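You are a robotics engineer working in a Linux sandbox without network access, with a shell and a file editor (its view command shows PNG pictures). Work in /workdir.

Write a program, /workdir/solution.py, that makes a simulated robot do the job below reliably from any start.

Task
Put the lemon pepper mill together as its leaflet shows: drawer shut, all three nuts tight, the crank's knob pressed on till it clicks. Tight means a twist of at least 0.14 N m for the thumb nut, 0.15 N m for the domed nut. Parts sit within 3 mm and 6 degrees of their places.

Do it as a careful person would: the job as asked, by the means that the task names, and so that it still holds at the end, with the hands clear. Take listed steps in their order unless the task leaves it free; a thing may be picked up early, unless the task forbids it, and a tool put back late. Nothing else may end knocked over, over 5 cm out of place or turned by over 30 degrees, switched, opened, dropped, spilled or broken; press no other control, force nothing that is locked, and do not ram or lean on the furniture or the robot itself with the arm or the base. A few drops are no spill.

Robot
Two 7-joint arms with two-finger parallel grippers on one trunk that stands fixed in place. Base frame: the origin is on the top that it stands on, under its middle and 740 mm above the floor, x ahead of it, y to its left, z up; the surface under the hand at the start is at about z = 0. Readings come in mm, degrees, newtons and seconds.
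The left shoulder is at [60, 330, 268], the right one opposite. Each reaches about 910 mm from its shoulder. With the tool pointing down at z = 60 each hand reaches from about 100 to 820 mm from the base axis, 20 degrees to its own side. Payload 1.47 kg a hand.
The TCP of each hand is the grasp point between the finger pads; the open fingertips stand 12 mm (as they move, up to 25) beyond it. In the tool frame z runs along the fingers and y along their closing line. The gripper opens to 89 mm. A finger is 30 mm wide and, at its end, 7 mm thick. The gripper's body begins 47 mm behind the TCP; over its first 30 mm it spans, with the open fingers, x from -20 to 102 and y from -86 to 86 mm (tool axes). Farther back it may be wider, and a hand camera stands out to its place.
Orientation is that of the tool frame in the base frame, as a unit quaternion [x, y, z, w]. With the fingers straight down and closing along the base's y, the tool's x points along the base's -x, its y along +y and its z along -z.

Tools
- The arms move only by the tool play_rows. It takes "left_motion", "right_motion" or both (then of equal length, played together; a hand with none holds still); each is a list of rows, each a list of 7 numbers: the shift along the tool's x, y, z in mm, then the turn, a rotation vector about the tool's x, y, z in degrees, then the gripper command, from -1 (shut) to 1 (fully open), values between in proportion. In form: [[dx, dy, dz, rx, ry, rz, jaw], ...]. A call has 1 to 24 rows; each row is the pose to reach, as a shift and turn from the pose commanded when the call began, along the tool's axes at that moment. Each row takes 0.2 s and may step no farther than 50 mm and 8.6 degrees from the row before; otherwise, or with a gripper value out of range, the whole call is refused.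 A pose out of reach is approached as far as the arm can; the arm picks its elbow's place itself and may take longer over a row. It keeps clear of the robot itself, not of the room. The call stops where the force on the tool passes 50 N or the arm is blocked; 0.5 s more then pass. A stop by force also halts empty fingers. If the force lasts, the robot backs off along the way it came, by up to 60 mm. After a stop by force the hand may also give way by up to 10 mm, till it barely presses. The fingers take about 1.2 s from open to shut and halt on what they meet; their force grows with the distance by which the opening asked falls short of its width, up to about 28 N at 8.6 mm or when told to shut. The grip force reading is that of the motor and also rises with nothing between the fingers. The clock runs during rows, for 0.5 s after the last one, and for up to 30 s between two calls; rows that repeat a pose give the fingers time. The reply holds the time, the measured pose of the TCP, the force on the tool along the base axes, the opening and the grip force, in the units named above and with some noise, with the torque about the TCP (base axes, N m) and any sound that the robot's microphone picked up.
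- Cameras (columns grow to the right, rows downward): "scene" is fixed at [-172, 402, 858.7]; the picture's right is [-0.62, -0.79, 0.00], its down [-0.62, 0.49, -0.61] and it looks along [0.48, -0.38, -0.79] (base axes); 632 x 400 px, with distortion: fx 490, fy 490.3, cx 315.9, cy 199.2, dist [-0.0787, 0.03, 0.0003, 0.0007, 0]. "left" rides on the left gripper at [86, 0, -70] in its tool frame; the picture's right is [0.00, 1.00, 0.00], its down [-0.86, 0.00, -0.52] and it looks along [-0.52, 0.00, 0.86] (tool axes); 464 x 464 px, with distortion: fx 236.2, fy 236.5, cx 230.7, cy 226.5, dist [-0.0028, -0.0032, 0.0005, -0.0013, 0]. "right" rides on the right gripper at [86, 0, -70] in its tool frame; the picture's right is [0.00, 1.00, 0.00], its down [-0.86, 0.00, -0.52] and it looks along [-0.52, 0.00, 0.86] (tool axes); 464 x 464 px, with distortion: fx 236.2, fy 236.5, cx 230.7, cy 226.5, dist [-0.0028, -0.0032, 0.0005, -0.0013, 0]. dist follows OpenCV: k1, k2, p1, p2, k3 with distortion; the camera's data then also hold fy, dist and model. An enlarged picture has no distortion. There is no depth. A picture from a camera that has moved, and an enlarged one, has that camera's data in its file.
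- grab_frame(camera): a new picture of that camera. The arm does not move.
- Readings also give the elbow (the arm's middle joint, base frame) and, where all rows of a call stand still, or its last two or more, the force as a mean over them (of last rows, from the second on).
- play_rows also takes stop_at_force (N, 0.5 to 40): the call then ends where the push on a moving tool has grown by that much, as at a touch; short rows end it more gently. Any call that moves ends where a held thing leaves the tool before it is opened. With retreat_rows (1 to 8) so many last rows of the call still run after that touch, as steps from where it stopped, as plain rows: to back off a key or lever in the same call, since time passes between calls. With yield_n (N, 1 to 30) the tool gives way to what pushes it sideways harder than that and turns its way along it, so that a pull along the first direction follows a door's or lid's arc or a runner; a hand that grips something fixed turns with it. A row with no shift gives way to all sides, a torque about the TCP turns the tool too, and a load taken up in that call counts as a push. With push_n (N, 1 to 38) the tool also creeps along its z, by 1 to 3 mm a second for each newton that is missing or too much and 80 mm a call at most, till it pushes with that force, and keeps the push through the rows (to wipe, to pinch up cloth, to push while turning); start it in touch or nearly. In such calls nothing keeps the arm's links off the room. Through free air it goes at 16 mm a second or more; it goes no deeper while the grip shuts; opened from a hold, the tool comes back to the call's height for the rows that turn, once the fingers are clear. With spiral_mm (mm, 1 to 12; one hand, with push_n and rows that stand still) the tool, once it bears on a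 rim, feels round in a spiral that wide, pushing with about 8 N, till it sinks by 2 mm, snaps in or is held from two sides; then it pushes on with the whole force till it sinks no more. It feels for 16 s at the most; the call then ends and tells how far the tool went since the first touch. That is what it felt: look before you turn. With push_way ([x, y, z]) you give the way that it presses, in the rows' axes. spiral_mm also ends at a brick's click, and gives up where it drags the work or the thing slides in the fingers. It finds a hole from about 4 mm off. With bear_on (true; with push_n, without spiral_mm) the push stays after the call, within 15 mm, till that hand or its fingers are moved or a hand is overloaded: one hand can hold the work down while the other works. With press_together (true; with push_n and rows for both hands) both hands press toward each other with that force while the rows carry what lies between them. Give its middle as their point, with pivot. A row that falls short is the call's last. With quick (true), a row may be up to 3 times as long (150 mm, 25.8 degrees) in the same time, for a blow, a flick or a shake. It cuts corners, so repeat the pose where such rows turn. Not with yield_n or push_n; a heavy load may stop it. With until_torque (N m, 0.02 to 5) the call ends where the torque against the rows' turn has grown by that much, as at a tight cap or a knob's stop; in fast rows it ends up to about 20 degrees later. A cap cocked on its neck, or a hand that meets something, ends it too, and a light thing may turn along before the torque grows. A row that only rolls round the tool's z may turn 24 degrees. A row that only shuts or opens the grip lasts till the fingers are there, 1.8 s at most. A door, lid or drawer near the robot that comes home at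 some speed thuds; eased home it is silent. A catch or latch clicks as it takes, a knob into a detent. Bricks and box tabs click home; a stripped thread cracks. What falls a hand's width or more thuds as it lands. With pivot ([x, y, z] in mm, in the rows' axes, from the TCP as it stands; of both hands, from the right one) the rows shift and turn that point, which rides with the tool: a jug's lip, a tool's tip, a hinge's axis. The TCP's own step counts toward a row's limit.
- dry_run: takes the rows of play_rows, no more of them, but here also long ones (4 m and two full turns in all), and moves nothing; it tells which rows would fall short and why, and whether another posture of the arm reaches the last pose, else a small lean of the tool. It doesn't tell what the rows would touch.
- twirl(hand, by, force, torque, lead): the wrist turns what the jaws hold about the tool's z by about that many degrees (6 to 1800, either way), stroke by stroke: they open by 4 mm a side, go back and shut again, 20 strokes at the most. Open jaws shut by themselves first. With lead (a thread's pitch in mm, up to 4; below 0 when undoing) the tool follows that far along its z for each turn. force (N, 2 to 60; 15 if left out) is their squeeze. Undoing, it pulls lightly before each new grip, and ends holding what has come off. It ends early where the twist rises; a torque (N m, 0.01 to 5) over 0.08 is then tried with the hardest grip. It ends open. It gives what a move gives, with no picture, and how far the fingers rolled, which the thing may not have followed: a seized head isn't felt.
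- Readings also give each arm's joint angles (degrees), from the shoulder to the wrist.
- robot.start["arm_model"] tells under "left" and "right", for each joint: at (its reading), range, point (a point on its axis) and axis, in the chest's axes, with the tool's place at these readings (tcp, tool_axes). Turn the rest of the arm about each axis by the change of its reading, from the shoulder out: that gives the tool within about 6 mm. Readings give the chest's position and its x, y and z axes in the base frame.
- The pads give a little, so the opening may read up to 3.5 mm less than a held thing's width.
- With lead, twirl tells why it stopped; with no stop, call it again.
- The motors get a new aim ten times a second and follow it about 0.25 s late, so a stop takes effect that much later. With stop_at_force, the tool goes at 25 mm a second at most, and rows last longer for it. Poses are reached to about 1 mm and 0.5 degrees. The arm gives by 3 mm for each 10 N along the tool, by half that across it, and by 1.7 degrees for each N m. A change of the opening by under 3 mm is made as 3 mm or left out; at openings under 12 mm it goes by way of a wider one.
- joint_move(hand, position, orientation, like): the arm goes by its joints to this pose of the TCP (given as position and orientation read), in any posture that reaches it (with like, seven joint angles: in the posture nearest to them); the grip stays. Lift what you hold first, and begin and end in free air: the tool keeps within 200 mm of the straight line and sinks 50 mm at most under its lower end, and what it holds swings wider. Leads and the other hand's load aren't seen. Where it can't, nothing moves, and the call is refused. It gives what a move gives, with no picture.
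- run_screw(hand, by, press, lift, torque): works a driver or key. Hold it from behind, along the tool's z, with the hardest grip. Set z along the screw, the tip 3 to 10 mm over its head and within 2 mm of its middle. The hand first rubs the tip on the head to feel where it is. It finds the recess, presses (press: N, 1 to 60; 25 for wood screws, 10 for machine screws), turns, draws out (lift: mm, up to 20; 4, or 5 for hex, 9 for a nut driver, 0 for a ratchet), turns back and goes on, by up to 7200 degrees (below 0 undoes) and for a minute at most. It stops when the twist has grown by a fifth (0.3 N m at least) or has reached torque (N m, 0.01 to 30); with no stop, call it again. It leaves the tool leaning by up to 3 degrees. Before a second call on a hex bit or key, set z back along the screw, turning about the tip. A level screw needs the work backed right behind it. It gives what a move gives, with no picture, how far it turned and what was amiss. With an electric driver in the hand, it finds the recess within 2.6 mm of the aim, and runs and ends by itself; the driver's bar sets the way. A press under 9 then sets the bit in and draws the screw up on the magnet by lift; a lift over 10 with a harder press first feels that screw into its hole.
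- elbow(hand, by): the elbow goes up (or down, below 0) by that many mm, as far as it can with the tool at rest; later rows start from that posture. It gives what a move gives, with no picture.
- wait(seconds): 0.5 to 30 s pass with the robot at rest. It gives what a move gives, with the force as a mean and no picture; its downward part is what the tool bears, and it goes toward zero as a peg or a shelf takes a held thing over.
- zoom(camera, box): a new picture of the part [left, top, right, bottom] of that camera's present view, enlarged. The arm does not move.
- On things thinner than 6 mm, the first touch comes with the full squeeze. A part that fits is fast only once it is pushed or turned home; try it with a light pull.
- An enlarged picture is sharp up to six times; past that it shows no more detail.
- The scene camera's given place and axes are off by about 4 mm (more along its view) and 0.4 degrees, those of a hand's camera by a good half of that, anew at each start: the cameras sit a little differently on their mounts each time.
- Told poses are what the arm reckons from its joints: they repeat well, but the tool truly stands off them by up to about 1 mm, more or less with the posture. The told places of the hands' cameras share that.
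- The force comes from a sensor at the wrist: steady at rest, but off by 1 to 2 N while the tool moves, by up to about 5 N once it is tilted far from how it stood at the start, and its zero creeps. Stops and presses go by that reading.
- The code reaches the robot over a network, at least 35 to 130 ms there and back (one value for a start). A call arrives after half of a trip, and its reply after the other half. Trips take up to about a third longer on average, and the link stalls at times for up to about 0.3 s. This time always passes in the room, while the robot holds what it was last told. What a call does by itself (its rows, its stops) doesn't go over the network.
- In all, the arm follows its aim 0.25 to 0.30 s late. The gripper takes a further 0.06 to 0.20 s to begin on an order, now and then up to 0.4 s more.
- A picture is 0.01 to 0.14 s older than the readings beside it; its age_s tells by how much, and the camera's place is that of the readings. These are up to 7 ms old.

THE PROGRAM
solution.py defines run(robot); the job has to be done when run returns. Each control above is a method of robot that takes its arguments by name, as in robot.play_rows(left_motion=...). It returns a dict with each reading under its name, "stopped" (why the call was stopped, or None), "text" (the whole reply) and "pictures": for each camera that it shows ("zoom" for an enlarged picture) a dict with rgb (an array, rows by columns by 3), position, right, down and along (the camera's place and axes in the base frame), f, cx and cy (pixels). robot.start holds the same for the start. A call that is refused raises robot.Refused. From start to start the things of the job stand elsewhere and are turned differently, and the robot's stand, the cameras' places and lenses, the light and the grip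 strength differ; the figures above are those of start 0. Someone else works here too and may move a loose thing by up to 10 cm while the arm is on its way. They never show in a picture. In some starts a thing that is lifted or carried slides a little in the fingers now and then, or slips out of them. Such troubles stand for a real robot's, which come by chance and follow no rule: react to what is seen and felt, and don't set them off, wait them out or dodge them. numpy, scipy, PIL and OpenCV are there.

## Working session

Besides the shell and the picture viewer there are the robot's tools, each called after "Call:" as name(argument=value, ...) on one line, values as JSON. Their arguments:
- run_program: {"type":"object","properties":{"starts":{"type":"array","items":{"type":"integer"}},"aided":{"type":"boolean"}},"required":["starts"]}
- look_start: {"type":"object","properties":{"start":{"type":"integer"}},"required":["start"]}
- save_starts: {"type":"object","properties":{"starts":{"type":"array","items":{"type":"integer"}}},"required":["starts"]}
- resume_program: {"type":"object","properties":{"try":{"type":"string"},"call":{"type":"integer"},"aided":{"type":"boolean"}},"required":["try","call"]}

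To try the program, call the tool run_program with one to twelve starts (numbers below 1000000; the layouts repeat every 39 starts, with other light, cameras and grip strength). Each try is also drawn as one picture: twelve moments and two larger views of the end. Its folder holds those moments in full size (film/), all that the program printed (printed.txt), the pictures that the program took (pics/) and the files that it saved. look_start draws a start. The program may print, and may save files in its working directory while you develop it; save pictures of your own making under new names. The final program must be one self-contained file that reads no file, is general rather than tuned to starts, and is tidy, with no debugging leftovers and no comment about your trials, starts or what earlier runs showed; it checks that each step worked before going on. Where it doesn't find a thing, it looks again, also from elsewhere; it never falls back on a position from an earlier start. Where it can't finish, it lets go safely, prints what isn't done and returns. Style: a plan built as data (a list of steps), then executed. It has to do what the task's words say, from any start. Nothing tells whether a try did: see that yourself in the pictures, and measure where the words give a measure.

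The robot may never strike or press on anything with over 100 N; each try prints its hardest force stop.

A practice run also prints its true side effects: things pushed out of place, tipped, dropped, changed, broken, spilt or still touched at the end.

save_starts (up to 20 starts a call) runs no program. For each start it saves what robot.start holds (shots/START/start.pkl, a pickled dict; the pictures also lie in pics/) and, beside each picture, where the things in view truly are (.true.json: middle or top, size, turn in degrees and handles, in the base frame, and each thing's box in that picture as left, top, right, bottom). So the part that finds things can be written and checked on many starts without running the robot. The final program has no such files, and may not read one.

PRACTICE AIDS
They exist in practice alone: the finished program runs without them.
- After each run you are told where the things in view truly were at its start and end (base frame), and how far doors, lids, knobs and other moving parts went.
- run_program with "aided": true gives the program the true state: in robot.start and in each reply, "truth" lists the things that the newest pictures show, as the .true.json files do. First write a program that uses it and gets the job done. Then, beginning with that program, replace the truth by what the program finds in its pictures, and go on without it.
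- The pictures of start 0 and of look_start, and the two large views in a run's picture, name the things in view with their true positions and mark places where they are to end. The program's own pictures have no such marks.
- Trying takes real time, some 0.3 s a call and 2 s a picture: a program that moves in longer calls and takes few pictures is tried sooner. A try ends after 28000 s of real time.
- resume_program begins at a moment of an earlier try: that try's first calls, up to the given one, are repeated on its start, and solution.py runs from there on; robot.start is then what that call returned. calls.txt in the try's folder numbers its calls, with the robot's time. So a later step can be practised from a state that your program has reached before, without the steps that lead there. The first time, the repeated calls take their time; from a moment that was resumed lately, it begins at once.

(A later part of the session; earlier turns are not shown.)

```bash
cd /workdir && cat src/60_bench.py
```

```text
# ---------------------------------------------------------------- room to move

TALL = 400.0
POST = [(0, 0, 52, 50), (50, 0, 32, 108), (0, 0, 32, 108), (-50, 0, 32, 108), (0, 0, 25, TALL)]


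def gap(points, discs, most=40.0):
    """The least distance of the points from the discs, up to a limit; below zero inside them."""
    points = points[points[:, 2] < discs[:, 3].max(initial=0) + most]
    reach = discs[:, 2:3] + most
    discs = discs[((discs[:, :2] + reach > points[:, :2].min(0, initial=1e6))
                   & (discs[:, :2] - reach < points[:, :2].max(0, initial=-1e6))).all(1)]
    beside = np.hypot(points[:, :1] - discs[:, 0], points[:, 1:2] - discs[:, 1]) - discs[:, 2]
    above = points[:, 2:] - discs[:, 3]
    return float(np.where((beside > 0) & (above > 0), np.hypot(beside, above), np.maximum(beside, above)).min(initial=most))


def rise_over(points, discs):
    """How far the points have to rise to pass well over the table and the discs."""
    discs = discs[discs[:, 3] < TALL]
    near = np.hypot(points[:, :1] - discs[:, 0], points[:, 1:2] - discs[:, 1]) < discs[:, 2] + 30
    return float((np.where(near, discs[:, 3], 0).max(1) - points[:, 2]).max() + 20)


@dataclass(frozen=True, eq=False)
class Grasp:
    """A hold with the tool's pose for it and the pose from which it is approached, in the part's frame."""
    hold: Hold
    tool: Pose
    above: Pose
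    cost: float


@cache
def grasps_of(kind, for_fitting=False):
    holds = [kind.hold] if for_fitting else [*kind.other_holds, kind.hold]
    leans = [0] if for_fitting or kind is BOX else [0, 15, 30, -15, -30]
    grasps = []
    for (rank, hold), lean in product(enumerate(holds), leans):
        along, across = heading(lean)[:2]
        tips = max(hold.tips, 2 + 9 * abs(across))
        for yaw in hold.yaws:
            tool = pointing_down(*hold.at, tips, yaw, lean) @ flat(-6 * np.sign(lean), 0, -fingertip(hold.width))
            grasps.append(Grasp(hold, tool, tool @ flat(z=(tips - kind.height - 14) / along), rank / 2 + abs(lean) / 10))
    return grasps


def viewpoints(part, yaws=ANY_YAW[::2]):
    """Tool poses from which the camera looks down at a part, more or less steeply."""
    middle = part.pose.carry(part.kind.edges[:, 0].mean(0))
    return [pointing_down(*middle, yaw) @ flat(*turned([0, -slant, 0]) @ [0, 0, -distance] - CAMERA_MOUNT.at)
            for yaw, slant, distance in product(yaws, (24, 17, 10, 3), (135, 175, 220, 280))]


@dataclass(eq=False)
class Part:
    name: str
    kind: Kind
    pose: Pose = None
    fitted: bool = False           # it is in the mill

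    @property
    def discs(self):
        return self.kind.discs_at(self.pose)


# ---------------------------------------------------------------- the bench

SURVEY = {"right": [(-10, 310), (20, 450), (35, 300), (45, 500), (75, 290)],
          "left": [(100, 330), (60, 300), (55, 540), (28, 470), (15, 300), (-5, 440), (-25, 300), (-35, 470), (-68, 290)]}


class Bench:
    """What is known of the table, and the moves of the hands over it. One hand works while the other is parked."""

    def __init__(self, robot, parts):
        self.robot, self.parts = robot, parts
        self.box = self.part("box")
        self.hands = [Hand(robot, side) for side in SURVEY]
        self.hand = None
        self.robot_discs = np.array(POST + [(*hand.shoulder[:2], radius, top) for hand in self.hands
                                            for radius, top in ((68, 14), (52, TALL))], float)
        self.clutter = np.zeros((0, 4))
        self.on_table = np.zeros(GRID.shape[:2], bool)
        self.kept_free = np.zeros((0, 3))
        self.helper = None
        self.surveys = 0
        self.in_doubt = False

    def part(self, name):
        return next(part for part in self.parts if part.name == name)

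    def other(self, hand):
        return self.hands[hand is self.hands[0]]

    def loose_parts(self):
        return [part for part in self.parts if not part.fitted and part is not self.box]

    def obstacles(self, *without):
        discs = [part.discs for part in self.parts if part.pose and part not in without and part is not self.hand.load]
        if self.helper:
            points = self.helper.pose.carry(gripper_points(0))
            discs.append(np.insert(points, 2, 4.0, axis=1))
        return np.concatenate([self.robot_discs, self.clutter, *discs])

    def stands_on_table(self, points):
        cells = np.round((points[:, :2] - GRID[0, 0]) / CELL).astype(int)
        return (cells >= 0).all() and (cells < GRID.shape[:2]).all() and self.on_table[tuple(cells.T)].all()

    # moving through free air

    def route(self, goal):
        """Poses that lead the working hand round the robot and over all else to a goal."""
        hand, start = self.hand, self.hand.aim
        if length(goal.at - start.at) < 8 and length(turn_of(start.axes.T @ goal.axes)) < 8:
            return [goal]
        wrists = [(pose.carry([0, 0, -WRIST_BEHIND]) - hand.shoulder)[:2] for pose in (start, goal)]
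        first, last = (np.array([*wrist, pose.at[2], bearing(wrist), hand.roll_at(pose), pose.dip])
                       for wrist, pose in zip(wrists, (start, goal)))
        count = int(np.clip(np.abs((last - first) / [35, 35, 80, 8, 18, 10]).max(), 1, 18))
        poses = [start]
        for x, y, z, swing, roll, lean in np.linspace(first, last, count + 2)[1:-1]:
            inward = WRIST_BEHIND * heading(lean)[1] * heading(roll)[0]
            wrist = hand.shoulder + max(230, 220 + inward, np.hypot(x, y)) * heading(swing)
            for post in (np.zeros(3), self.other(hand).shoulder):
                if abs(wrist[1] - post[1]) < 170:
                    wrist[0] = max(wrist[0], post[0] + np.sqrt(170 ** 2 - (wrist[1] - post[1]) ** 2))
            pose = pointing_down(*wrist, bearing(wrist - hand.shoulder) - 180 - roll, lean) @ flat(z=WRIST_BEHIND)
            poses.append(pose.at_height(z))
        points, discs = hand.shape(), self.obstacles()
        heights = np.array([pose.at[2] + max(0, rise_over(pose.carry(points), discs)) for pose in poses])
        needs = np.pad([z * (z > pose.at[2]) for z, pose in zip(heights, poses)], 1)
        heights = np.max([heights, needs[:-2], needs[2:]], axis=0)
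        heights = np.minimum(np.maximum.accumulate(heights), np.maximum.accumulate(heights[::-1])[::-1])
        return [pose.at_height(z) for pose, z in zip(poses, heights)] + [goal]

    def travel(self, goal, *then):
        """Go to a goal, if the arm can do that and go on from there. Returns whether it can."""
        route = self.route(goal)
        if not self.hand.can_follow(route + list(then)):
            return False
        self.hand.move(*route)
        return True

    def go_to_best(self, choices):
        """Travel to the cheapest choice (cost, hand, poses, ...) that an arm can follow, and return it."""
        choices = sorted(choices, key=lambda choice: choice[0] + 2 * (choice[1] is not self.hand))
        for hand in dict.fromkeys(choice[1] for choice in choices):
            self.use(hand)
            for choice in [choice for choice in choices if choice[1] is hand][:25]:
                if self.travel(*choice[2]):
                    return choice
        return None

    def use(self, hand):
        """Park the working hand behind the robot and bring out this one."""
        if hand is self.hand:
            return
        if self.hand and self.hand is not self.helper:
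            self.park(self.hand)
        self.hand = hand
        if hand is not self.helper:
            for swing, distance in ((80, 380), (20, 330)):
                hand.swing(hand.around(hand.outward * swing, distance, TALL))

    def park(self, hand):
        if hand is self.hand:
            hand.move(*self.route(hand.around(hand.outward * 20, 330, TALL)))
        for swing, distance in ((80, 380), (140, 450)):
            hand.swing(hand.around(hand.outward * swing, distance, TALL))

    def clear_the_view(self):
        for hand in self.hands:
            hand.move(hand.aim.at_height(TALL))
        for hand in self.hands:
            turn = hand.outward * max(0, 20 - hand.outward * bearing(hand.aim.at - hand.shoulder))
            pivot = flat(*hand.shoulder)
            hand.move(*[pivot @ flat(yaw=share * turn) @ pivot.inverse() @ hand.aim for share in np.linspace(0.2, 1, 5)])
        for hand in self.hands:
            self.park(hand)

    # looking

    def survey(self):
        """Pictures of the whole table from above, from other places each time."""
        shift, views = (0, 12, -8)[self.surveys % 3], {}
        self.surveys += 1
        for hand in self.hands:
            self.use(hand)
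            hand.open_to(FULL_OPENING)
            views[hand] = [hand.overview() for swing, distance in SURVEY[hand.side]
                           if self.travel(hand.around(swing - hand.outward * shift, distance + 3 * shift, 350))]
            hand.table_tone = tone_of_table(views[hand])
            for view in views[hand]:
                tell_table(view, hand.table_tone)
        return views

    def find(self, views, part):
        """Look for a part in the views wherever no other one is. Returns whether it was found."""
        others = [other.discs for other in self.parts if other.pose and other is not part and not other.fitted]
        pose = find(views, part.kind, ~cells_near(np.concatenate([self.robot_discs[:1], *others]), 6))
        if pose and part is self.box and part.pose and abs(wrap(pose.yaw - part.pose.yaw)) > 90:
            pose = pose @ flat(0, 4, 0, 180)
        if pose:
            self.update(part, pose)
        return pose is not None

    def map_table(self, views):
        known = [part.discs for part in self.parts if part.pose]
        self.on_table, self.clutter = map_table(views, np.concatenate([self.robot_discs, *known]))

    def take_stock(self):
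        """Find the box and every loose part, and map what else stands on the table."""
        in_place = self.box.pose and self.still_there(self.box)
        seen_by = self.survey()
        views = sum(seen_by.values(), [])
        for part in self.loose_parts():
            part.pose = None
        if not in_place and not self.find(views, self.box):
            raise Surprise("the mill box is nowhere to be seen")
        self.map_table(views)
        if not any(hand.mount_error.any() for hand in self.hands):
            for hand in self.hands[::-1]:
                self.calibrate(hand)
                for view in seen_by[hand]:
                    view.correct(hand.mount_error)
        missing = [part.name for part in self.loose_parts() if not self.find(views, part)]
        self.map_table(views)
        if missing:
            raise Surprise("not seen: " + ", ".join(missing))
        self.in_doubt = False

    def still_there(self, part):
        """Look at a part from close by. Returns whether it is at its known place, or nearly."""
        try:
            self.look_from(viewpoints(part), part)
            return self.measure(part) < 15
        except Trouble:
            return False

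    def update(self, part, pose):
        """Note a part's pose. What is in the mill goes with the box."""
        if part is self.box:
            for other in self.parts:
                if other.fitted:
                    other.pose = pose @ part.pose.inverse() @ other.pose
        part.pose = pose

    def calibrate(self, hand):
        """Find how the camera sits on a hand from pictures of the box, if the hand can come over it."""
        box = self.box.pose
        poses = [pointing_down(*box.at[:2], z, bearing(box.at - hand.shoulder) - 180 - roll) @ flat(aside)
                 for roll, z, aside in ((-110, 160, 0), (-40, 230, -20), (30, 150, 30), (110, 190, -10))]
        if not hand.reaches(*poses):
            return
        self.use(hand)
        views = [hand.look_at(box.carry(BOX.edges)) for pose in poses if self.travel(pose)]
        fits = [fit_mount(views, BOX.edges, guess) for guess in (box, box @ flat(0, 4, 0, 180))] if len(views) > 2 else []
        error, pose, quality = best_of(fits or [(None, None, 0)])
        log('calibrated', hand.side, error, pose and ps(pose), [f[2] for f in fits])  # DEV
        if quality < 0.6:
            raise Trouble("the box is not clearly seen")
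        hand.mount_error, self.box.pose = error, pose

    def hidden(self, points, tool, parts):
        """Which of the points the camera cannot see from a pose of the working hand, past it and past these parts."""
        hand, camera = self.hand, tool @ CAMERA_MOUNT
        sight = points[:, None] + np.linspace(0.015, 0.85, 60)[:, None] * (camera.at - points[:, None])
        seen = camera.inverse().carry(points)
        hidden = hand.hides(tool.inverse().carry(sight)).any(1) | (np.abs(seen[:, :2]) > 0.9 * seen[:, 2:]).any(1)
        for part in parts:
            pose = tool @ hand.held if part is hand.load else part.pose
            x, y, z = np.moveaxis(pose.inverse().carry(sight), -1, 0)[..., None]
            middle_x, middle_y, radius, top = np.array(part.kind.discs).T
            hidden |= ((np.hypot(x - middle_x, y - middle_y) < radius + 1) & (z > -1) & (z < top)).any((1, 2))
        return hidden

    def look_from(self, poses, part):
        """Bring the working hand to that of the poses which gives the best view of a part."""
        hand, discs, shape = self.hand, self.obstacles(), self.hand.shape()
        edges = part.pose.carry(part.kind.edges[::6, 0])
        points = np.concatenate([edges + 5 * heading(way) for way in range(0, 360, 90)])

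        def cost(pose):
            return (hand.strain_at(pose) + length(pose.at - hand.aim.at) / 100
                    + length(pose.carry(CAMERA_MOUNT.at) - points.mean(0)) / 50
                    + 20 * self.hidden(points, pose, [hand.load] if hand.load else []).mean())

        if not self.go_to_best([(cost(pose), hand, [pose]) for pose in poses
                                if hand.reaches(pose) and gap(pose.carry(shape), discs) > 12]):
            raise Trouble(f"the camera cannot be brought over the {part.name}")

    def edges_seen(self, part, pose):
        """Those edges of a part in a pose that the working hand's camera sees."""
        tool = self.hand.pose
        edges = part.kind.edges_from((pose.inverse() @ tool @ CAMERA_MOUNT).at)
        hidden = self.hidden(pose.carry(edges[:, 0]), tool, [other for other in self.parts if other.pose and other is not part])
        return edges[~hidden] if hidden.mean() < 0.8 else edges

    def measure(self, part, reach=5.0):
        """Measure a part in a close picture. Returns how far off its known pose it is, at the most."""
        edges = self.edges_seen(part, part.pose)
        view = self.hand.look_at(part.pose.carry(edges), 6 + reach)
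        pose, quality = search_upright(view, part.kind, partial(self.edges_seen, part), part.pose, reach)
        note_fit(view, part, edges, pose, quality)  # DEV
        if quality < 0.55:
            raise Surprise(f"the {part.name} is not where it was")
        points = part.kind.contour()
        moved = np.linalg.norm(pose.carry(points) - part.pose.carry(points), axis=1).max()
        self.update(part, pose)
        return moved

    def measure_load(self):
        """Measure how the part in the hand lies now; it may have slid in the fingers."""
        hand, part = self.hand, self.hand.load
        guess = part.pose = hand.pose @ hand.held
        edges = self.edges_seen(part, guess)
        view = hand.look_at(guess.carry(edges), 10)
        pose, quality = fit_upright(view, part.kind, edges, guess, 2.5)
        spread = (1, 0.5, 3, 0, 3, 2 if part.kind.symmetry else 0)
        slid = best_of(fit_pose([view], [hand.held.carry(edges)], hand.pose @ flat(aside, 0, down), spread, 2.5)
                       for aside, down in product((0, -4, 4), (0, 3, 6, 9)))
        if slid[1] > quality + 0.12 or length(pose.at - guess.at) > 1:
            pose, quality = slid[0] @ hand.held, slid[1]
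            log('SLID', (hand.pose.inverse() @ slid[0]).at, turn_of((hand.pose.inverse() @ slid[0]).axes))  # DEV
        note_fit(view, part, edges, pose, quality)  # DEV
        if quality < 0.55 or length(np.cross(pose.axes[:, 2], guess.axes[:, 2])) > 0.15:
            raise Trouble(f"the {part.name} has slipped in the fingers")
        hand.held = hand.pose.inverse() @ pose

    # taking and putting down

    def ways_to_take(self, pose, offers, discs):
        """The choices among the offers (hand, grasp) for which there is room at a part's pose."""
        choices = []
        for hand, grasp in offers:
            tool, above, hold = pose @ grasp.tool, pose @ grasp.above, grasp.hold
            if hand.reaches(tool, above):
                room = gap(tool.carry(gripper_points(hold.width + hold.spare)), discs)
                if room > 2.5:
                    choices.append((grasp.cost + hand.strain_at(tool) + 50 / room, hand, [above, tool], grasp))
        return choices

    def take(self, part, offers):
        """Pick a part up by one of the offers (hand, grasp). Returns False if none can be used."""
        for _ in range(4):
            choice = self.go_to_best(self.ways_to_take(part.pose, offers, self.obstacles(part)))
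            if choice is None:
                return False
            _, hand, _, grasp = choice
            log('take', part.name, hand.side, grasp.hold.at, 'lean %.0f' % grasp.tool.dip, 'cost %.1f' % choice[0])  # DEV
            hand.open_to(grasp.hold.width + grasp.hold.spare)
            if self.measure(part) < 4:
                break
        hand.move(part.pose @ grasp.above)
        if hand.feel((part.pose @ grasp.tool).raised(1.5), 5):
            raise Surprise(f"the fingers met something on their way to the {part.name}")
        hand.settle(part.pose @ grasp.tool, 0.6)
        hand.open_to(0)
        if not -6 < hand.opening - grasp.hold.width < 2 or hand.opening < 1:
            raise Surprise(f"the fingers did not close on the {part.name} as they should")
        self.measure(part, 2.5)
        hand.load, hand.hold, hand.held = part, grasp.hold, hand.pose.inverse() @ part.pose
        width = hand.opening
        hand.move(hand.aim @ flat(z=-15), stride=10)
        if hand.opening < width - 2:
            raise Trouble(f"the {part.name} has slipped in the fingers")
        return True

    def let_go(self):
        hand, part, hold = self.hand, self.hand.load, self.hand.hold
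        hand.open_to(hold.width + min(hold.spare, 12))
        hand.load = None
        hand.move(hand.pose @ flat(z=hold.tips - part.kind.height - 16), stride=10)

    def put_down(self, pose):
        """Set the part in the hand on the table. Returns False if the arm cannot bring it there."""
        hand, part = self.hand, self.hand.load
        tool = pose @ hand.held.inverse()
        if not self.travel(tool.raised(20), tool):
            return False
        if not hand.feel(tool.raised(4), 4, 3) and not hand.feel(tool.raised(-5), 4, 1):
            raise Trouble(f"there is no table under the {part.name}")
        part.pose = pose
        self.let_go()
        self.measure(part)
        return True

    def free_places(self, part, useful):
        """Poses on the table to which the hand can bring the part that it holds, the best first."""
        hand, discs, here = self.hand, self.obstacles(part), self.hand.pose @ self.hand.held
        taken = cells_near(discs, 0) | cells_near(np.insert(self.kept_free, 2, 8, axis=1), 0) | ~self.on_table
        room = cv2.distanceTransform((~taken).astype(np.uint8), cv2.DIST_L2, 3) * CELL
        spots = GRID[50:200:5, 50:-50:5].reshape(-1, 2)
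        places = []
        for turn in range(0, 360, 30):
            points = spots[:, None] + flat(yaw=here.yaw + turn).carry(part.kind.contour())[:, :2]
            free = room[tuple(np.round((points - GRID[0, 0]) / CELL).astype(int).T)].min(0)
            cost = 900 / np.clip(free, 1, 70) + np.linalg.norm(spots - here.at[:2], axis=1) / 40 + abs(wrap(turn)) / 60
            places += [(c, *spot, here.yaw + turn) for c, spot in zip(cost[free > 12], spots[free > 12])]
        fingers = gripper_points(hand.hold.width + hand.hold.spare)
        for _, x, y, yaw in sorted(places):
            pose = flat(x, y, 0, yaw)
            tool = pose @ hand.held.inverse()
            if hand.strain_at(tool) < 1.5 and gap(tool.carry(fingers), discs) > 8 and useful(pose):
                yield pose

    def put_aside(self, useful=lambda pose: True):
        part = self.hand.load
        if not any(self.put_down(pose) for pose, _ in zip(self.free_places(part, useful), range(20))):
            raise Trouble(f"there is no free place for the {part.name}")

    def any_grasp(self, kind):
        return list(product(self.hands, grasps_of(kind)))

    def take_anyhow(self, part, offers):
        """Pick a part up; if others are in the way, put those aside first."""
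        if self.take(part, offers):
            return
        others = [other for other in self.loose_parts() if other is not part]
        for other in sorted(others, key=lambda other: length(other.pose.at - part.pose.at))[:3]:
            if self.ways_to_take(part.pose, offers, self.obstacles(part, other)) and self.take(other, self.any_grasp(other.kind)):
                self.put_aside(lambda pose: length(pose.at - part.pose.at) > 150)
                if self.take(part, offers):
                    return
        raise Trouble(f"no hand can get at the {part.name}")

    def recover(self):
        """After some trouble: free the hand, and look the table over if there is doubt about it."""
        hand = self.hand
        hand.rest()
        hand.aim = hand.pose
        if hand.load and hand.opening > max(1, hand.hold.width - 7):
            self.put_aside()
        else:
            self.in_doubt, hand.load = self.in_doubt or bool(hand.load), None
            hand.open_to(hand.opening + 10)
            hand.move(hand.aim @ flat(z=-30), stride=10)
        if self.in_doubt and not self.helper:
            self.take_stock()
```

```bash
cd /workdir && cat src/70_steps.py src/80_plan.py
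```

```text
# ---------------------------------------------------------------- getting ready

def look_round(bench, step):
    """Take the arms out of each other's view, and find all things."""
    if bench.hand is None:
        bench.clear_the_view()
    if not all(part.pose for part in bench.parts):
        bench.take_stock()


DRAWER_SHUT = flat(0, -48, 8)
DRAWER_OUT = 85.5                  # from here on the drawer is over the ledge before the box's mouth


def pushing_pose(out, yaw):
    """The pose of the shut fingers on the drawer's knob, in the box's frame."""
    return pointing_down(0, -90 - out, 38, yaw)


@cache
def work_space(yaw):
    """Tool poses for the work on the mill, and the points that the hand sweeps then, in the box's frame."""
    at_drawer = DRAWER_SHUT @ flat(0, -DRAWER_OUT - 10)
    tools = [(at_drawer @ pointing_down(*DRAWER.hold.at, 30, yaw), 70), (pointing_down(0, -68, 38, yaw), 70),
             (pushing_pose(50, yaw), 0)]
    points = [tool.carry(gripper_points(opening))[::3] for tool, opening in tools]
    points += [BOX.contour(), at_drawer.carry(DRAWER.contour())]
    points += [circle(x, 0, z, radius, 24)[:, 0] for x in (-62, 72) for z, radius in ((90, 32), (130, 66), (160, 110))]
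    return [tool for tool, _ in tools], np.concatenate(points)


def site_cost(bench, site, yaw):
    """What it costs to build the mill at a site, and the parts that are in the way there."""
    tools, space = work_space(yaw)
    tools, space, studs = [site @ tool for tool in tools], site.carry(space), site.carry([[-62, 0, 0], [72, 0, 0]])
    workers = [hand for hand in bench.hands if all(hand.strain_at(tool) < 1.5 for tool in tools)
               and all(245 < length((stud - hand.shoulder)[:2]) < 640 for stud in studs)
               and 330 < length((site.at - bench.other(hand).shoulder)[:2]) < 870]
    if (not workers or not bench.stands_on_table(site.carry(BOX.contour(5)))
            or gap(space, bench.robot_discs) < 20 or gap(space, bench.clutter) < 10):
        return np.inf, []
    in_way = [part for part in bench.loose_parts()
              if gap(site.carry(BOX.contour(20)) if part.kind is DRAWER else space, part.discs) < 6]
    mill = np.concatenate([BOX.discs_at(site), [(*site.at[:2], 30, 160)]])
    for part in bench.loose_parts():
        if part not in in_way and gap(part.pose.carry(part.kind.contour()), mill, 80) < 80:
            discs = np.concatenate([mill, bench.robot_discs, bench.clutter])
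            if not any(bench.ways_to_take(part.pose, [offer], discs) for offer in bench.any_grasp(part.kind)):
                in_way.append(part)
    return 3.0 * len(in_way), in_way


def choose_site(bench):
    """The pose for the box that needs the least moving, the tool's yaw at the drawer, and the parts in the way."""
    box = bench.box.pose
    sites = [(0.0, box)] + sorted(
        ((4 + np.hypot(x, y) / 100 + abs(turn) / 180, flat(box.at[0] + x, box.at[1] + y, 0, box.yaw + turn))
         for x, y, turn in product(range(-120, 121, 30), range(-180, 181, 30), range(-180, 180, 15))),
        key=lambda site: site[0])
    grasps = [(hand, grasp) for _, hand, _, grasp in
              bench.ways_to_take(box, bench.any_grasp(BOX), np.concatenate([bench.robot_discs, bench.clutter]))]
    stuck = [part for part in bench.loose_parts() if not any(
        bench.ways_to_take(part.pose, [offer], bench.obstacles(part)) for offer in bench.any_grasp(part.kind))]
    best = (np.inf,)
    for (effort, site), yaw in product(sites, DRAWER.hold.yaws):
        if effort >= best[0]:
            break
        offers = [(hand, grasp) for hand, grasp in grasps if hand.strain_at(site @ grasp.tool) < 1.6]
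        if offers or site is box:
            cost, in_way = site_cost(bench, site, yaw)
            if effort + cost < best[0] and not set(in_way) & set(stuck):
                best = (effort + cost, site, yaw, in_way, offers)
    if len(best) == 1:
        raise Trouble("there is no room to build the mill")
    return best[1:]


def make_room(bench, step):
    """Clear the space before the box's mouth, and move or turn the box if that is needed."""
    site, yaw, in_way, offers = choose_site(bench)
    log('site', ps(site), 'from', ps(bench.box.pose), yaw, [p.name for p in in_way])  # DEV
    stays = site is bench.box.pose
    space = work_space(yaw)[1]
    bench.kept_free = np.concatenate([site.carry(space[space[:, 2] < 110]), site.carry(np.array(BOX.discs)[:, :3])])
    for part in in_way:
        bench.take_anyhow(part, bench.any_grasp(part.kind))
        bench.put_aside()
    if not stays:
        bench.take_anyhow(bench.box, offers)
        if not bench.put_down(site):
            raise Trouble("the box cannot be brought to its place")


# ---------------------------------------------------------------- fitting the parts

def seats_for(bench, hand, part, held, seat, rise):
    """The choices for bringing a held part to a seat, in any turn in which it fits there."""
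    hold, discs = part.kind.hold, bench.obstacles(part)
    for turn in range(0, 360, int(part.kind.symmetry) or 15):
        tool = seat @ flat(yaw=turn) @ held.inverse()
        if hand.reaches(tool, tool.raised(rise)):
            room = gap(tool.raised(4).carry(gripper_points(hold.width + 12)), discs)
            if room > 4:
                yield hand.strain_at(tool) + 30 / room, hand, [tool.raised(rise), tool], turn


def bring(bench, part, base, seat, rise):
    """Fetch a part and hold it over its seat on a base part. Returns the seat, turned as the part is to go on."""
    offers = [(hand, grasp) for hand, grasp in product(bench.hands, grasps_of(part.kind, True)) if hand.mount_error.any()
              and any(seats_for(bench, hand, part, grasp.tool.inverse(), base.pose @ seat, rise))]
    if not offers:
        raise Trouble(f"no hand can bring the {part.name} to its place")
    if not bench.take(part, offers):
        bench.take_anyhow(part, bench.any_grasp(part.kind))
        discs = bench.obstacles(part)
        bench.put_aside(lambda pose: any(choice[0] < 5 for choice in bench.ways_to_take(pose, offers, discs)))
        if not bench.take(part, offers):
            raise Trouble(f"the {part.name} cannot be taken in a way that fits")
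    choice = bench.go_to_best(seats_for(bench, bench.hand, part, bench.hand.held, base.pose @ seat, rise))
    if choice is None:
        raise Trouble(f"the arm cannot bring the {part.name} to its place")
    bench.look_from([bench.hand.aim, *viewpoints(base, [bench.hand.aim.yaw])], base)
    bench.measure(base, 3.0)
    bench.hand.move(*bench.route(choice[2][0]))
    bench.measure_load()
    return seat @ flat(yaw=choice[3])


def slide_in(bench, step):
    """Lay the drawer on the ledge before the box's mouth and slide it in as far as the fingers can go."""
    part = bench.part(step.part)
    bring(bench, part, bench.box, DRAWER_SHUT @ flat(0, -DRAWER_OUT - 10), 110)
    hand, shut = bench.hand, bench.box.pose @ DRAWER_SHUT

    def tool(out, z):
        return shut @ flat(0, -out, z) @ hand.held.inverse()

    if hand.feel(tool(DRAWER_OUT + 10, 2.5)):
        raise Surprise("something is in the way before the box")
    hand.settle(tool(DRAWER_OUT, 2.5))
    landed = hand.feel(tool(DRAWER_OUT, -4), 3, 0.4)
    z = (shut.inverse() @ hand.pose @ hand.held).at[2] + 0.9
    if landed:
        hand.settle(tool(DRAWER_OUT, z))
    if not landed or hand.feel(tool(DRAWER_OUT - 8, z), 3, 0.5) or hand.feel(tool(39, z - 0.3), 4, 2):
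        hand.move(tool(DRAWER_OUT + 10, z), stride=4)
        raise Trouble("the drawer does not go into the box's mouth")
    part.pose, part.fitted = shut @ flat(0, -39), True
    bench.let_go()


def push_shut(bench, step):
    """Push the drawer home with the shut fingers."""
    part, box, discs = bench.part(step.part), bench.box, bench.obstacles()
    choices = [(hand.strain_at(tool), hand, [tool.raised(50), tool], yaw)
               for hand, yaw in product(bench.hands, DRAWER.hold.yaws) for tool in [box.pose @ pushing_pose(50, yaw)]
               if hand.reaches(tool, box.pose @ pushing_pose(0, yaw)) and gap(tool.carry(gripper_points(0)), discs) > 4]
    choice = bench.go_to_best(choices)
    if choice is None:
        raise Trouble("no hand can get before the drawer")
    hand, yaw = bench.hand, choice[3]
    hand.open_to(0)
    if hand.feel(box.pose @ pushing_pose(50, yaw)):
        raise Surprise("something is in the way before the drawer")
    met = hand.feel(box.pose @ pushing_pose(4, yaw), 4, 2) or hand.feel(box.pose @ pushing_pose(-5, yaw), 3, 0.5)
    end = hand.pose
    hand.move(hand.aim.shifted(box.pose.axes @ [0, -10, 0]), stride=5)
    bench.look_from(viewpoints(box, [hand.aim.yaw]), box)
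    bench.measure(box)
    out = pushing_pose(0, yaw).at[1] - box.pose.inverse().carry(end.at)[1]
    log('drawer out', out, met)  # DEV
    if not met or abs(out + 2) > 2.5:
        raise Trouble("the drawer is not shut")
    part.pose = box.pose @ DRAWER_SHUT


def set_on(bench, step):
    """Lower a part onto its seat, feeling round for the hole if it is caught on the way."""
    part, base = bench.part(step.part), bench.part(step.base)
    seat = bring(bench, part, base, step.seat, step.mouth + 45)
    hand, seat = bench.hand, base.pose @ seat
    seat = flat(*seat.carry([0, 0, step.mouth]) - step.mouth * UP, seat.yaw)
    tool = seat @ hand.held.inverse()

    def height():
        return (hand.pose @ hand.held).at[2] - seat.at[2]

    hand.move(tool.raised(step.mouth + 10))
    hand.settle(tool.raised(step.mouth + 2.5))
    met = hand.feel(tool.raised(step.mouth - 4), 3.5, 0.7)
    for _ in range(3):
        met = met or hand.feel(hand.aim.at_height(tool.at[2] - 5), 3.5, 1.5 if step.mouth > 15 else 0.7)
        log('height', height(), met)  # DEV
        if met and height() > 1.5:
            bench.measure_load()
        if not met or height() < 1.5:
            break
        hand.play([hand.aim] * 3, push_n=3, spiral_mm=3)
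        met = height() < 1.5
    if not met or not -5 < height() < 1.5:
        hand.move(hand.aim.at_height(tool.at[2] + step.mouth + 15), stride=4)
        raise Trouble(f"the {part.name} does not go onto its seat")
    part.pose, part.fitted = flat(*(hand.pose @ hand.held).at[:2], seat.at[2], seat.yaw), True
    bench.let_go()
    if part.kind is CRANK:
        measure_crank(bench)
    elif bench.measure(part, 3.0) > 3:
        raise Trouble(f"the {part.name} does not sit in its place")


def measure_crank(bench, anywhere=False):
    """Measure which way the crank on the shaft points and how far it droops, from both of its sides."""
    crank, hand, views, edges = bench.part("crank"), bench.hand, [], []
    on_top = [part for part in (bench.part("domed nut"), bench.part("knob")) if part.fitted]
    if anywhere:
        sweep = Part(crank.name, replace(CRANK, edges=circle(0, 0, 10, 82, 72)), flat(*crank.pose.at))
        bench.look_from(viewpoints(sweep), sweep)
        view = hand.look_at(sweep.pose.carry(sweep.kind.edges))
        arm = CRANK.edges[CRANK.edges[:, 0, 0] > 20]
        crank.pose = best_of(fit_pose([view], [arm], sweep.pose @ flat(yaw=turn) @ pitched(3), (1, 1, 0, 0, 2, 6), 6.0)
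                             for turn in range(0, 360, 6))[0]
    yaws = [crank.pose.yaw + turn for turn in (0, 45, 90, 135, 180, 225, 270, 315)]
    for side in (-50, 50):
        bench.look_from([pose.shifted(side * crank.pose.axes[:, 1]) for pose in viewpoints(crank, yaws)], crank)
        edges.append(CRANK.edges[~bench.hidden(crank.pose.carry(CRANK.edges[:, 0]), hand.pose, on_top)])
        views.append(hand.look_at(crank.pose.carry(CRANK.edges)))
        yaws = [hand.aim.yaw]
    pose, quality = fit_pose(views, edges, crank.pose, (1, 1, 0.5, 0, 4, 4), 5.0)
    note_fit(views[1], crank, edges[1], pose, quality)  # DEV
    if quality < 0.45:
        raise Surprise("the crank is not seen on the shaft")
    crank.pose = pose


# ---------------------------------------------------------------- turning the nuts

STROKE = 65.0                      # a nut is turned this far to either side
THREAD_PITCH = 1.0


def reach_round(bench, nut, hands):
    """Bring open fingers round a nut, with room for strokes to both sides. Returns the middle pose of a stroke."""
    hold, discs = nut.kind.hold, bench.obstacles(nut)
    choices = []
    for hand, yaw in product(hands, ANY_YAW):
        middle = pointing_down(*nut.pose.at + (hold.tips + fingertip(hold.width)) * UP, bench.box.pose.yaw + yaw)
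        sweep = [middle @ flat(yaw=turn) for turn in np.linspace(-STROKE, STROKE, 9)]
        if hand.mount_error.any() and hand.reaches(*sweep) and abs(hand.roll_at(middle)) < MOST_ROLL - STROKE:
            room = min(gap(pose.raised(8).carry(gripper_points(hold.width + 8)), discs) for pose in sweep)
            if room > 0:
                choices.append((hand.strain_at(middle) + 20 / (room + 1), hand, [middle.raised(32), sweep[0], middle, sweep[-1]]))
    choice = bench.go_to_best(choices)
    if choice is None:
        raise Trouble(f"no hand can turn the {nut.name}")
    hand, middle = bench.hand, choice[2][2]
    hand.open_to(hold.width + 8)
    bench.measure(nut, 3.0)
    middle = pointing_down(*nut.pose.at[:2], middle.at[2], middle.yaw)
    hand.move(middle.raised(20))
    if hand.feel(middle.raised(1.5)):
        raise Trouble(f"the fingers met something on their way to the {nut.name}")
    hand.settle(middle)
    return middle


def grip(hand, nut):
    hand.open_to(0)
    if abs(hand.opening - nut.kind.hold.width + 2) > 4:
        raise Trouble(f"the fingers did not close on the {nut.name} as they should")


def stroke(hand, nut, start, end, turn=13):
    """Grip a nut in one pose and turn it to another. Returns whether it began to resist."""
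    hand.move(start, turn=23)
    grip(hand, nut)
    free = hand.follow([end], turn=turn, until_torque=0.07)
    if not free and "torque" not in hand.stopped:
        raise Trouble(f"turning the {nut.name} was stopped: {hand.stopped}")
    hand.open_to(nut.kind.hold.width + 8)
    return not free


def wrench(hand, nut, start, torque):
    """Grip a nut and turn it in small steps till it resists with a torque. Returns the most that was measured."""
    hand.move(start, turn=23)
    idle, most = hand.twist(), 0.0
    grip(hand, nut)
    for turn in np.arange(4, 2 * STROKE - 20, 4):
        hand.follow([start @ flat(yaw=turn)], turn=2.1)
        if hand.torque[2] - idle > 0.6 * torque:
            most = max(most, hand.twist() - idle)
        if most > torque:
            break
    log('wrench', nut.name, turn, most, idle)  # DEV
    hand.open_to(nut.kind.hold.width + 8)
    return most


def tighten(bench, step):
    """Run a nut down in quick strokes till it is snug, then turn it on till it holds well over its torque."""
    nut, seat = bench.part(step.part), bench.part(step.base).pose @ step.seat
    middle = reach_round(bench, nut, [hand for hand in bench.hands if hand is not bench.helper])
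    hand = bench.hand
    for _ in range(32):
        sink = min(2 * STROKE / 360 * THREAD_PITCH, nut.pose.at[2] - seat.at[2])
        start, end = middle @ flat(yaw=-STROKE), middle @ flat(0, 0, sink, STROKE)
        if stroke(hand, nut, start, end) and wrench(hand, nut, start, 1.35 * step.torque) > 1.12 * step.torque:
            break
        middle, nut.pose = middle.raised(-sink), nut.pose.raised(-sink)
    else:
        raise Trouble(f"the {nut.name} does not come tight")
    hand.move(hand.aim.raised(32), stride=10)
    nut.pose = nut.pose.at_height(seat.at[2])
    if bench.measure(nut, 3.0) > 2:
        raise Trouble(f"the {nut.name} is not down on its seat")


def hold_crank(bench, step):
    """Put the shut fingers of one hand in the crank's way, so that the shaft cannot turn with its nut."""
    axis, discs = bench.part("shaft").pose.at_height(119).at, bench.obstacles()
    choices = []
    for hand, aside, lean in product(bench.hands, range(-75, 76, 15), (60, 50)):
        toward, turner = bearing(axis - hand.shoulder) + aside, bench.other(hand)
        tool = pointing_down(*axis - 58 * heading(toward), toward, lean) @ flat(z=-fingertip(0))
        outside = tool.shifted(-50 * heading(toward))
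        distance = length((axis - turner.shoulder)[:2])
        if hand.reaches(tool, outside) and turner.mount_error.any() and 245 < distance < 660:
            room = min(gap(pose.carry(gripper_points(0)), discs) for pose in (tool, outside))
            if room > 8:
                cost = hand.strain_at(tool) + 30 / room + abs(abs(aside) - 45) / 30 + abs(distance - 400) / 50
                choices.append((cost, hand, [outside, tool]))
    choice = bench.go_to_best(choices)
    if choice is None:
        raise Trouble("no hand can get beside the crank")
    bench.hand.open_to(0)
    if bench.hand.feel(choice[2][1]):
        raise Trouble("the fingers met something on their way to the crank")
    bench.helper = bench.hand


def free_crank(bench, step):
    """Take the hand that held the crank away."""
    if bench.helper:
        bench.use(bench.helper)
        bench.hand.move(bench.hand.pose @ flat(z=-50), stride=5)
        bench.helper = None


def turn_crank(bench, step):
    """Turn the shaft by its nut, the way that tightens, till the crank stands as the leaflet shows it."""
    nut, crank = bench.part(step.part), bench.part("crank")
    hands = [hand for hand in bench.hands if hand.mount_error.any()]
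    bench.use(min(hands, key=lambda hand: abs(length((nut.pose.at - hand.shoulder)[:2]) - 420) - 120 * (hand is bench.hand)))
    for _ in range(4):
        measure_crank(bench, anywhere=True)
        left = (crank.pose.yaw - bench.box.pose.yaw + 20) % 360 - 20
        if abs(left) < 15:
            return
        middle = reach_round(bench, nut, [bench.hand])
        count = int(np.ceil(abs(left) / 2 / STROKE))
        for _ in range(count):
            stroke(bench.hand, nut, middle @ flat(yaw=-left / count / 2), middle @ flat(yaw=left / count / 2), 8)
        bench.hand.move(bench.hand.aim.raised(32), stride=10)
        crank.pose = flat(*crank.pose.at, bench.box.pose.yaw)
    raise Trouble("the crank does not come round")


# ---------------------------------------------------------------- the knob

def press_on(bench, step):
    """Press on the knob with the shut fingers till it clicks."""
    knob, discs = bench.part(step.part), bench.obstacles(bench.part(step.part))
    tools = [pointing_down(*knob.pose.carry([0, 0, KNOB.height + fingertip(0)]), bench.box.pose.yaw + yaw) for yaw in (0, 180)]
    choice = bench.go_to_best([(hand.strain_at(tool), hand, [tool.raised(15), tool]) for hand, tool in product(bench.hands, tools)
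                               if hand.reaches(tool) and gap(tool.carry(gripper_points(0)), discs) > 8])
    if choice is None:
        raise Trouble("no hand can get over the knob")
    hand, above = bench.hand, choice[2][0]
    hand.open_to(0)
    clicked = False
    if hand.feel(above.raised(-25), 3, 1):
        for force in (10, 18, 22, 26, 30):
            hand.play([hand.aim] * 7, push_n=force)
            clicked = "snap" in hand.text or "click" in hand.text
            if clicked:
                break
    hand.move(above, stride=4)
    if not clicked:
        raise Trouble("the knob has not clicked")


def level_crank(bench, step):
    """Lift the crank by its knob till it is level; that also shows that the knob is fast."""
    knob, crank, hold = bench.part(step.part), bench.part("crank"), KNOB.hold
    for _ in range(3):
        measure_crank(bench)
        knob.pose = crank.pose @ step.seat
        lift = step.seat.at[0] * np.sin(np.radians(crank.pose.dip))
        if abs(crank.pose.dip) < 1.5:
            return
        upright = flat(*knob.pose.carry([0, 0, 22]) - 22 * UP, knob.pose.yaw)
        choice = bench.go_to_best(bench.ways_to_take(upright, [(bench.hand, grasp) for grasp in grasps_of(KNOB, True)[::12]],
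                                                     bench.obstacles(knob, crank)))
        if choice is None:
            raise Trouble("no hand can get at the knob")
        hand, (above, tool) = bench.hand, choice[2]
        hand.open_to(hold.width + hold.spare)
        if hand.feel(tool):
            raise Trouble("the fingers met something on their way to the knob")
        hand.open_to(0)
        level = bench.box.pose @ flat(0, 0, 126) @ step.seat @ upright.inverse() @ tool
        hand.feel(level.raised(1), 6, 0.7)
        hand.open_to(hold.width + hold.spare)
        hand.move(above.raised(lift), stride=10)
    if abs(crank.pose.dip) > 5:
        raise Trouble("the crank droops")


def stand_back(bench, step):
    """Put down what is still held, and take the hands away from the work."""
    if bench.hand.load:
        bench.put_aside()
    free_crank(bench, step)
    hand = bench.hand
    hand.move(*bench.route(hand.around(hand.outward * 20, 330, TALL)))


# ---------------------------------------------------------------- the plan

PARTS = {"box": BOX, "hopper": HOPPER, "drawer": DRAWER, "crank": CRANK, "ring burr": RING,
         "first thumb nut": THUMB_NUT, "second thumb nut": THUMB_NUT, "knob": KNOB, "domed nut": DOMED_NUT,
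         "collar": COLLAR, "shaft": SHAFT}


@dataclass(frozen=True)
class Step:
    what: str
    action: object
    part: str = None
    base: str = "box"
    seat: Pose = None              # where the part comes to rest, in the frame of the base
    mouth: float = 0.0             # how far above its seat the part first meets the mill
    torque: float = 0.0


PLAN = [
    Step("find the parts", look_round),
    Step("make room round the box", make_room),
    Step("slide the drawer in", slide_in, "drawer"),
    Step("push the drawer shut", push_shut, "drawer"),
    Step("set the ring burr in", set_on, "ring burr", "box", flat(0, 0, 56), mouth=18),
    Step("set the shaft in", set_on, "shaft", "box", flat(0, 0, 56), mouth=28),
    Step("set the hopper on", set_on, "hopper", "box", flat(0, 0, 74), mouth=75),
    Step("set the first thumb nut on", set_on, "first thumb nut", "box", flat(62, 0, 84), mouth=4),
    Step("tighten the first thumb nut", tighten, "first thumb nut", "box", flat(62, 0, 78), torque=0.14),
    Step("set the second thumb nut on", set_on, "second thumb nut", "box", flat(-62, 0, 84), mouth=4),
    Step("tighten the second thumb nut", tighten, "second thumb nut", "box", flat(-62, 0, 78), torque=0.14),
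    Step("set the collar on", set_on, "collar", "shaft", flat(0, 0, 54), mouth=39),
    Step("set the crank on", set_on, "crank", "shaft", flat(0, 0, 70), mouth=23),
    Step("set the domed nut on", set_on, "domed nut", "shaft", flat(0, 0, 87.5), mouth=5),
    Step("hold the crank", hold_crank),
    Step("tighten the domed nut", tighten, "domed nut", "shaft", flat(0, 0, 81.7), torque=0.15),
    Step("free the crank", free_crank),
    Step("turn the crank along the box", turn_crank, "domed nut"),
    Step("set the knob on", set_on, "knob", "crank", flat(72, 0, 9), mouth=14),
    Step("press the knob on", press_on, "knob"),
    Step("level the crank", level_crank, "knob", "crank", flat(72, 0, 9)),
]
LAST_STEP = Step("take the hands away", stand_back)
ATTEMPTS = 5


def carry_out(bench, step):
    """Try a step, several times if need be. Returns whether it worked."""
    for attempt in range(ATTEMPTS):
        try:
            if attempt:
                bench.recover()
            step.action(bench, step)
            return True
        except (Trouble, bench.robot.Refused) as trouble:
            print(f"Trying to {step.what}: {trouble}.")
            bench.in_doubt |= isinstance(trouble, Surprise)
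            log('TROUBLE', step.what, trouble)  # DEV
    return False


def run(robot):
    first = dev_start(robot)  # DEV
    bench = Bench(robot, [Part(name, kind) for name, kind in PARTS.items()])
    dev_restore(bench, first)  # DEV
    for number, step in enumerate(PLAN):
        if number < first: continue  # DEV
        if dev_step(bench, number, step): return  # DEV
        if not carry_out(bench, step):
            print("Not done: " + "; ".join(left.what for left in PLAN[number:]) + ".")
            break
    carry_out(bench, LAST_STEP)
```

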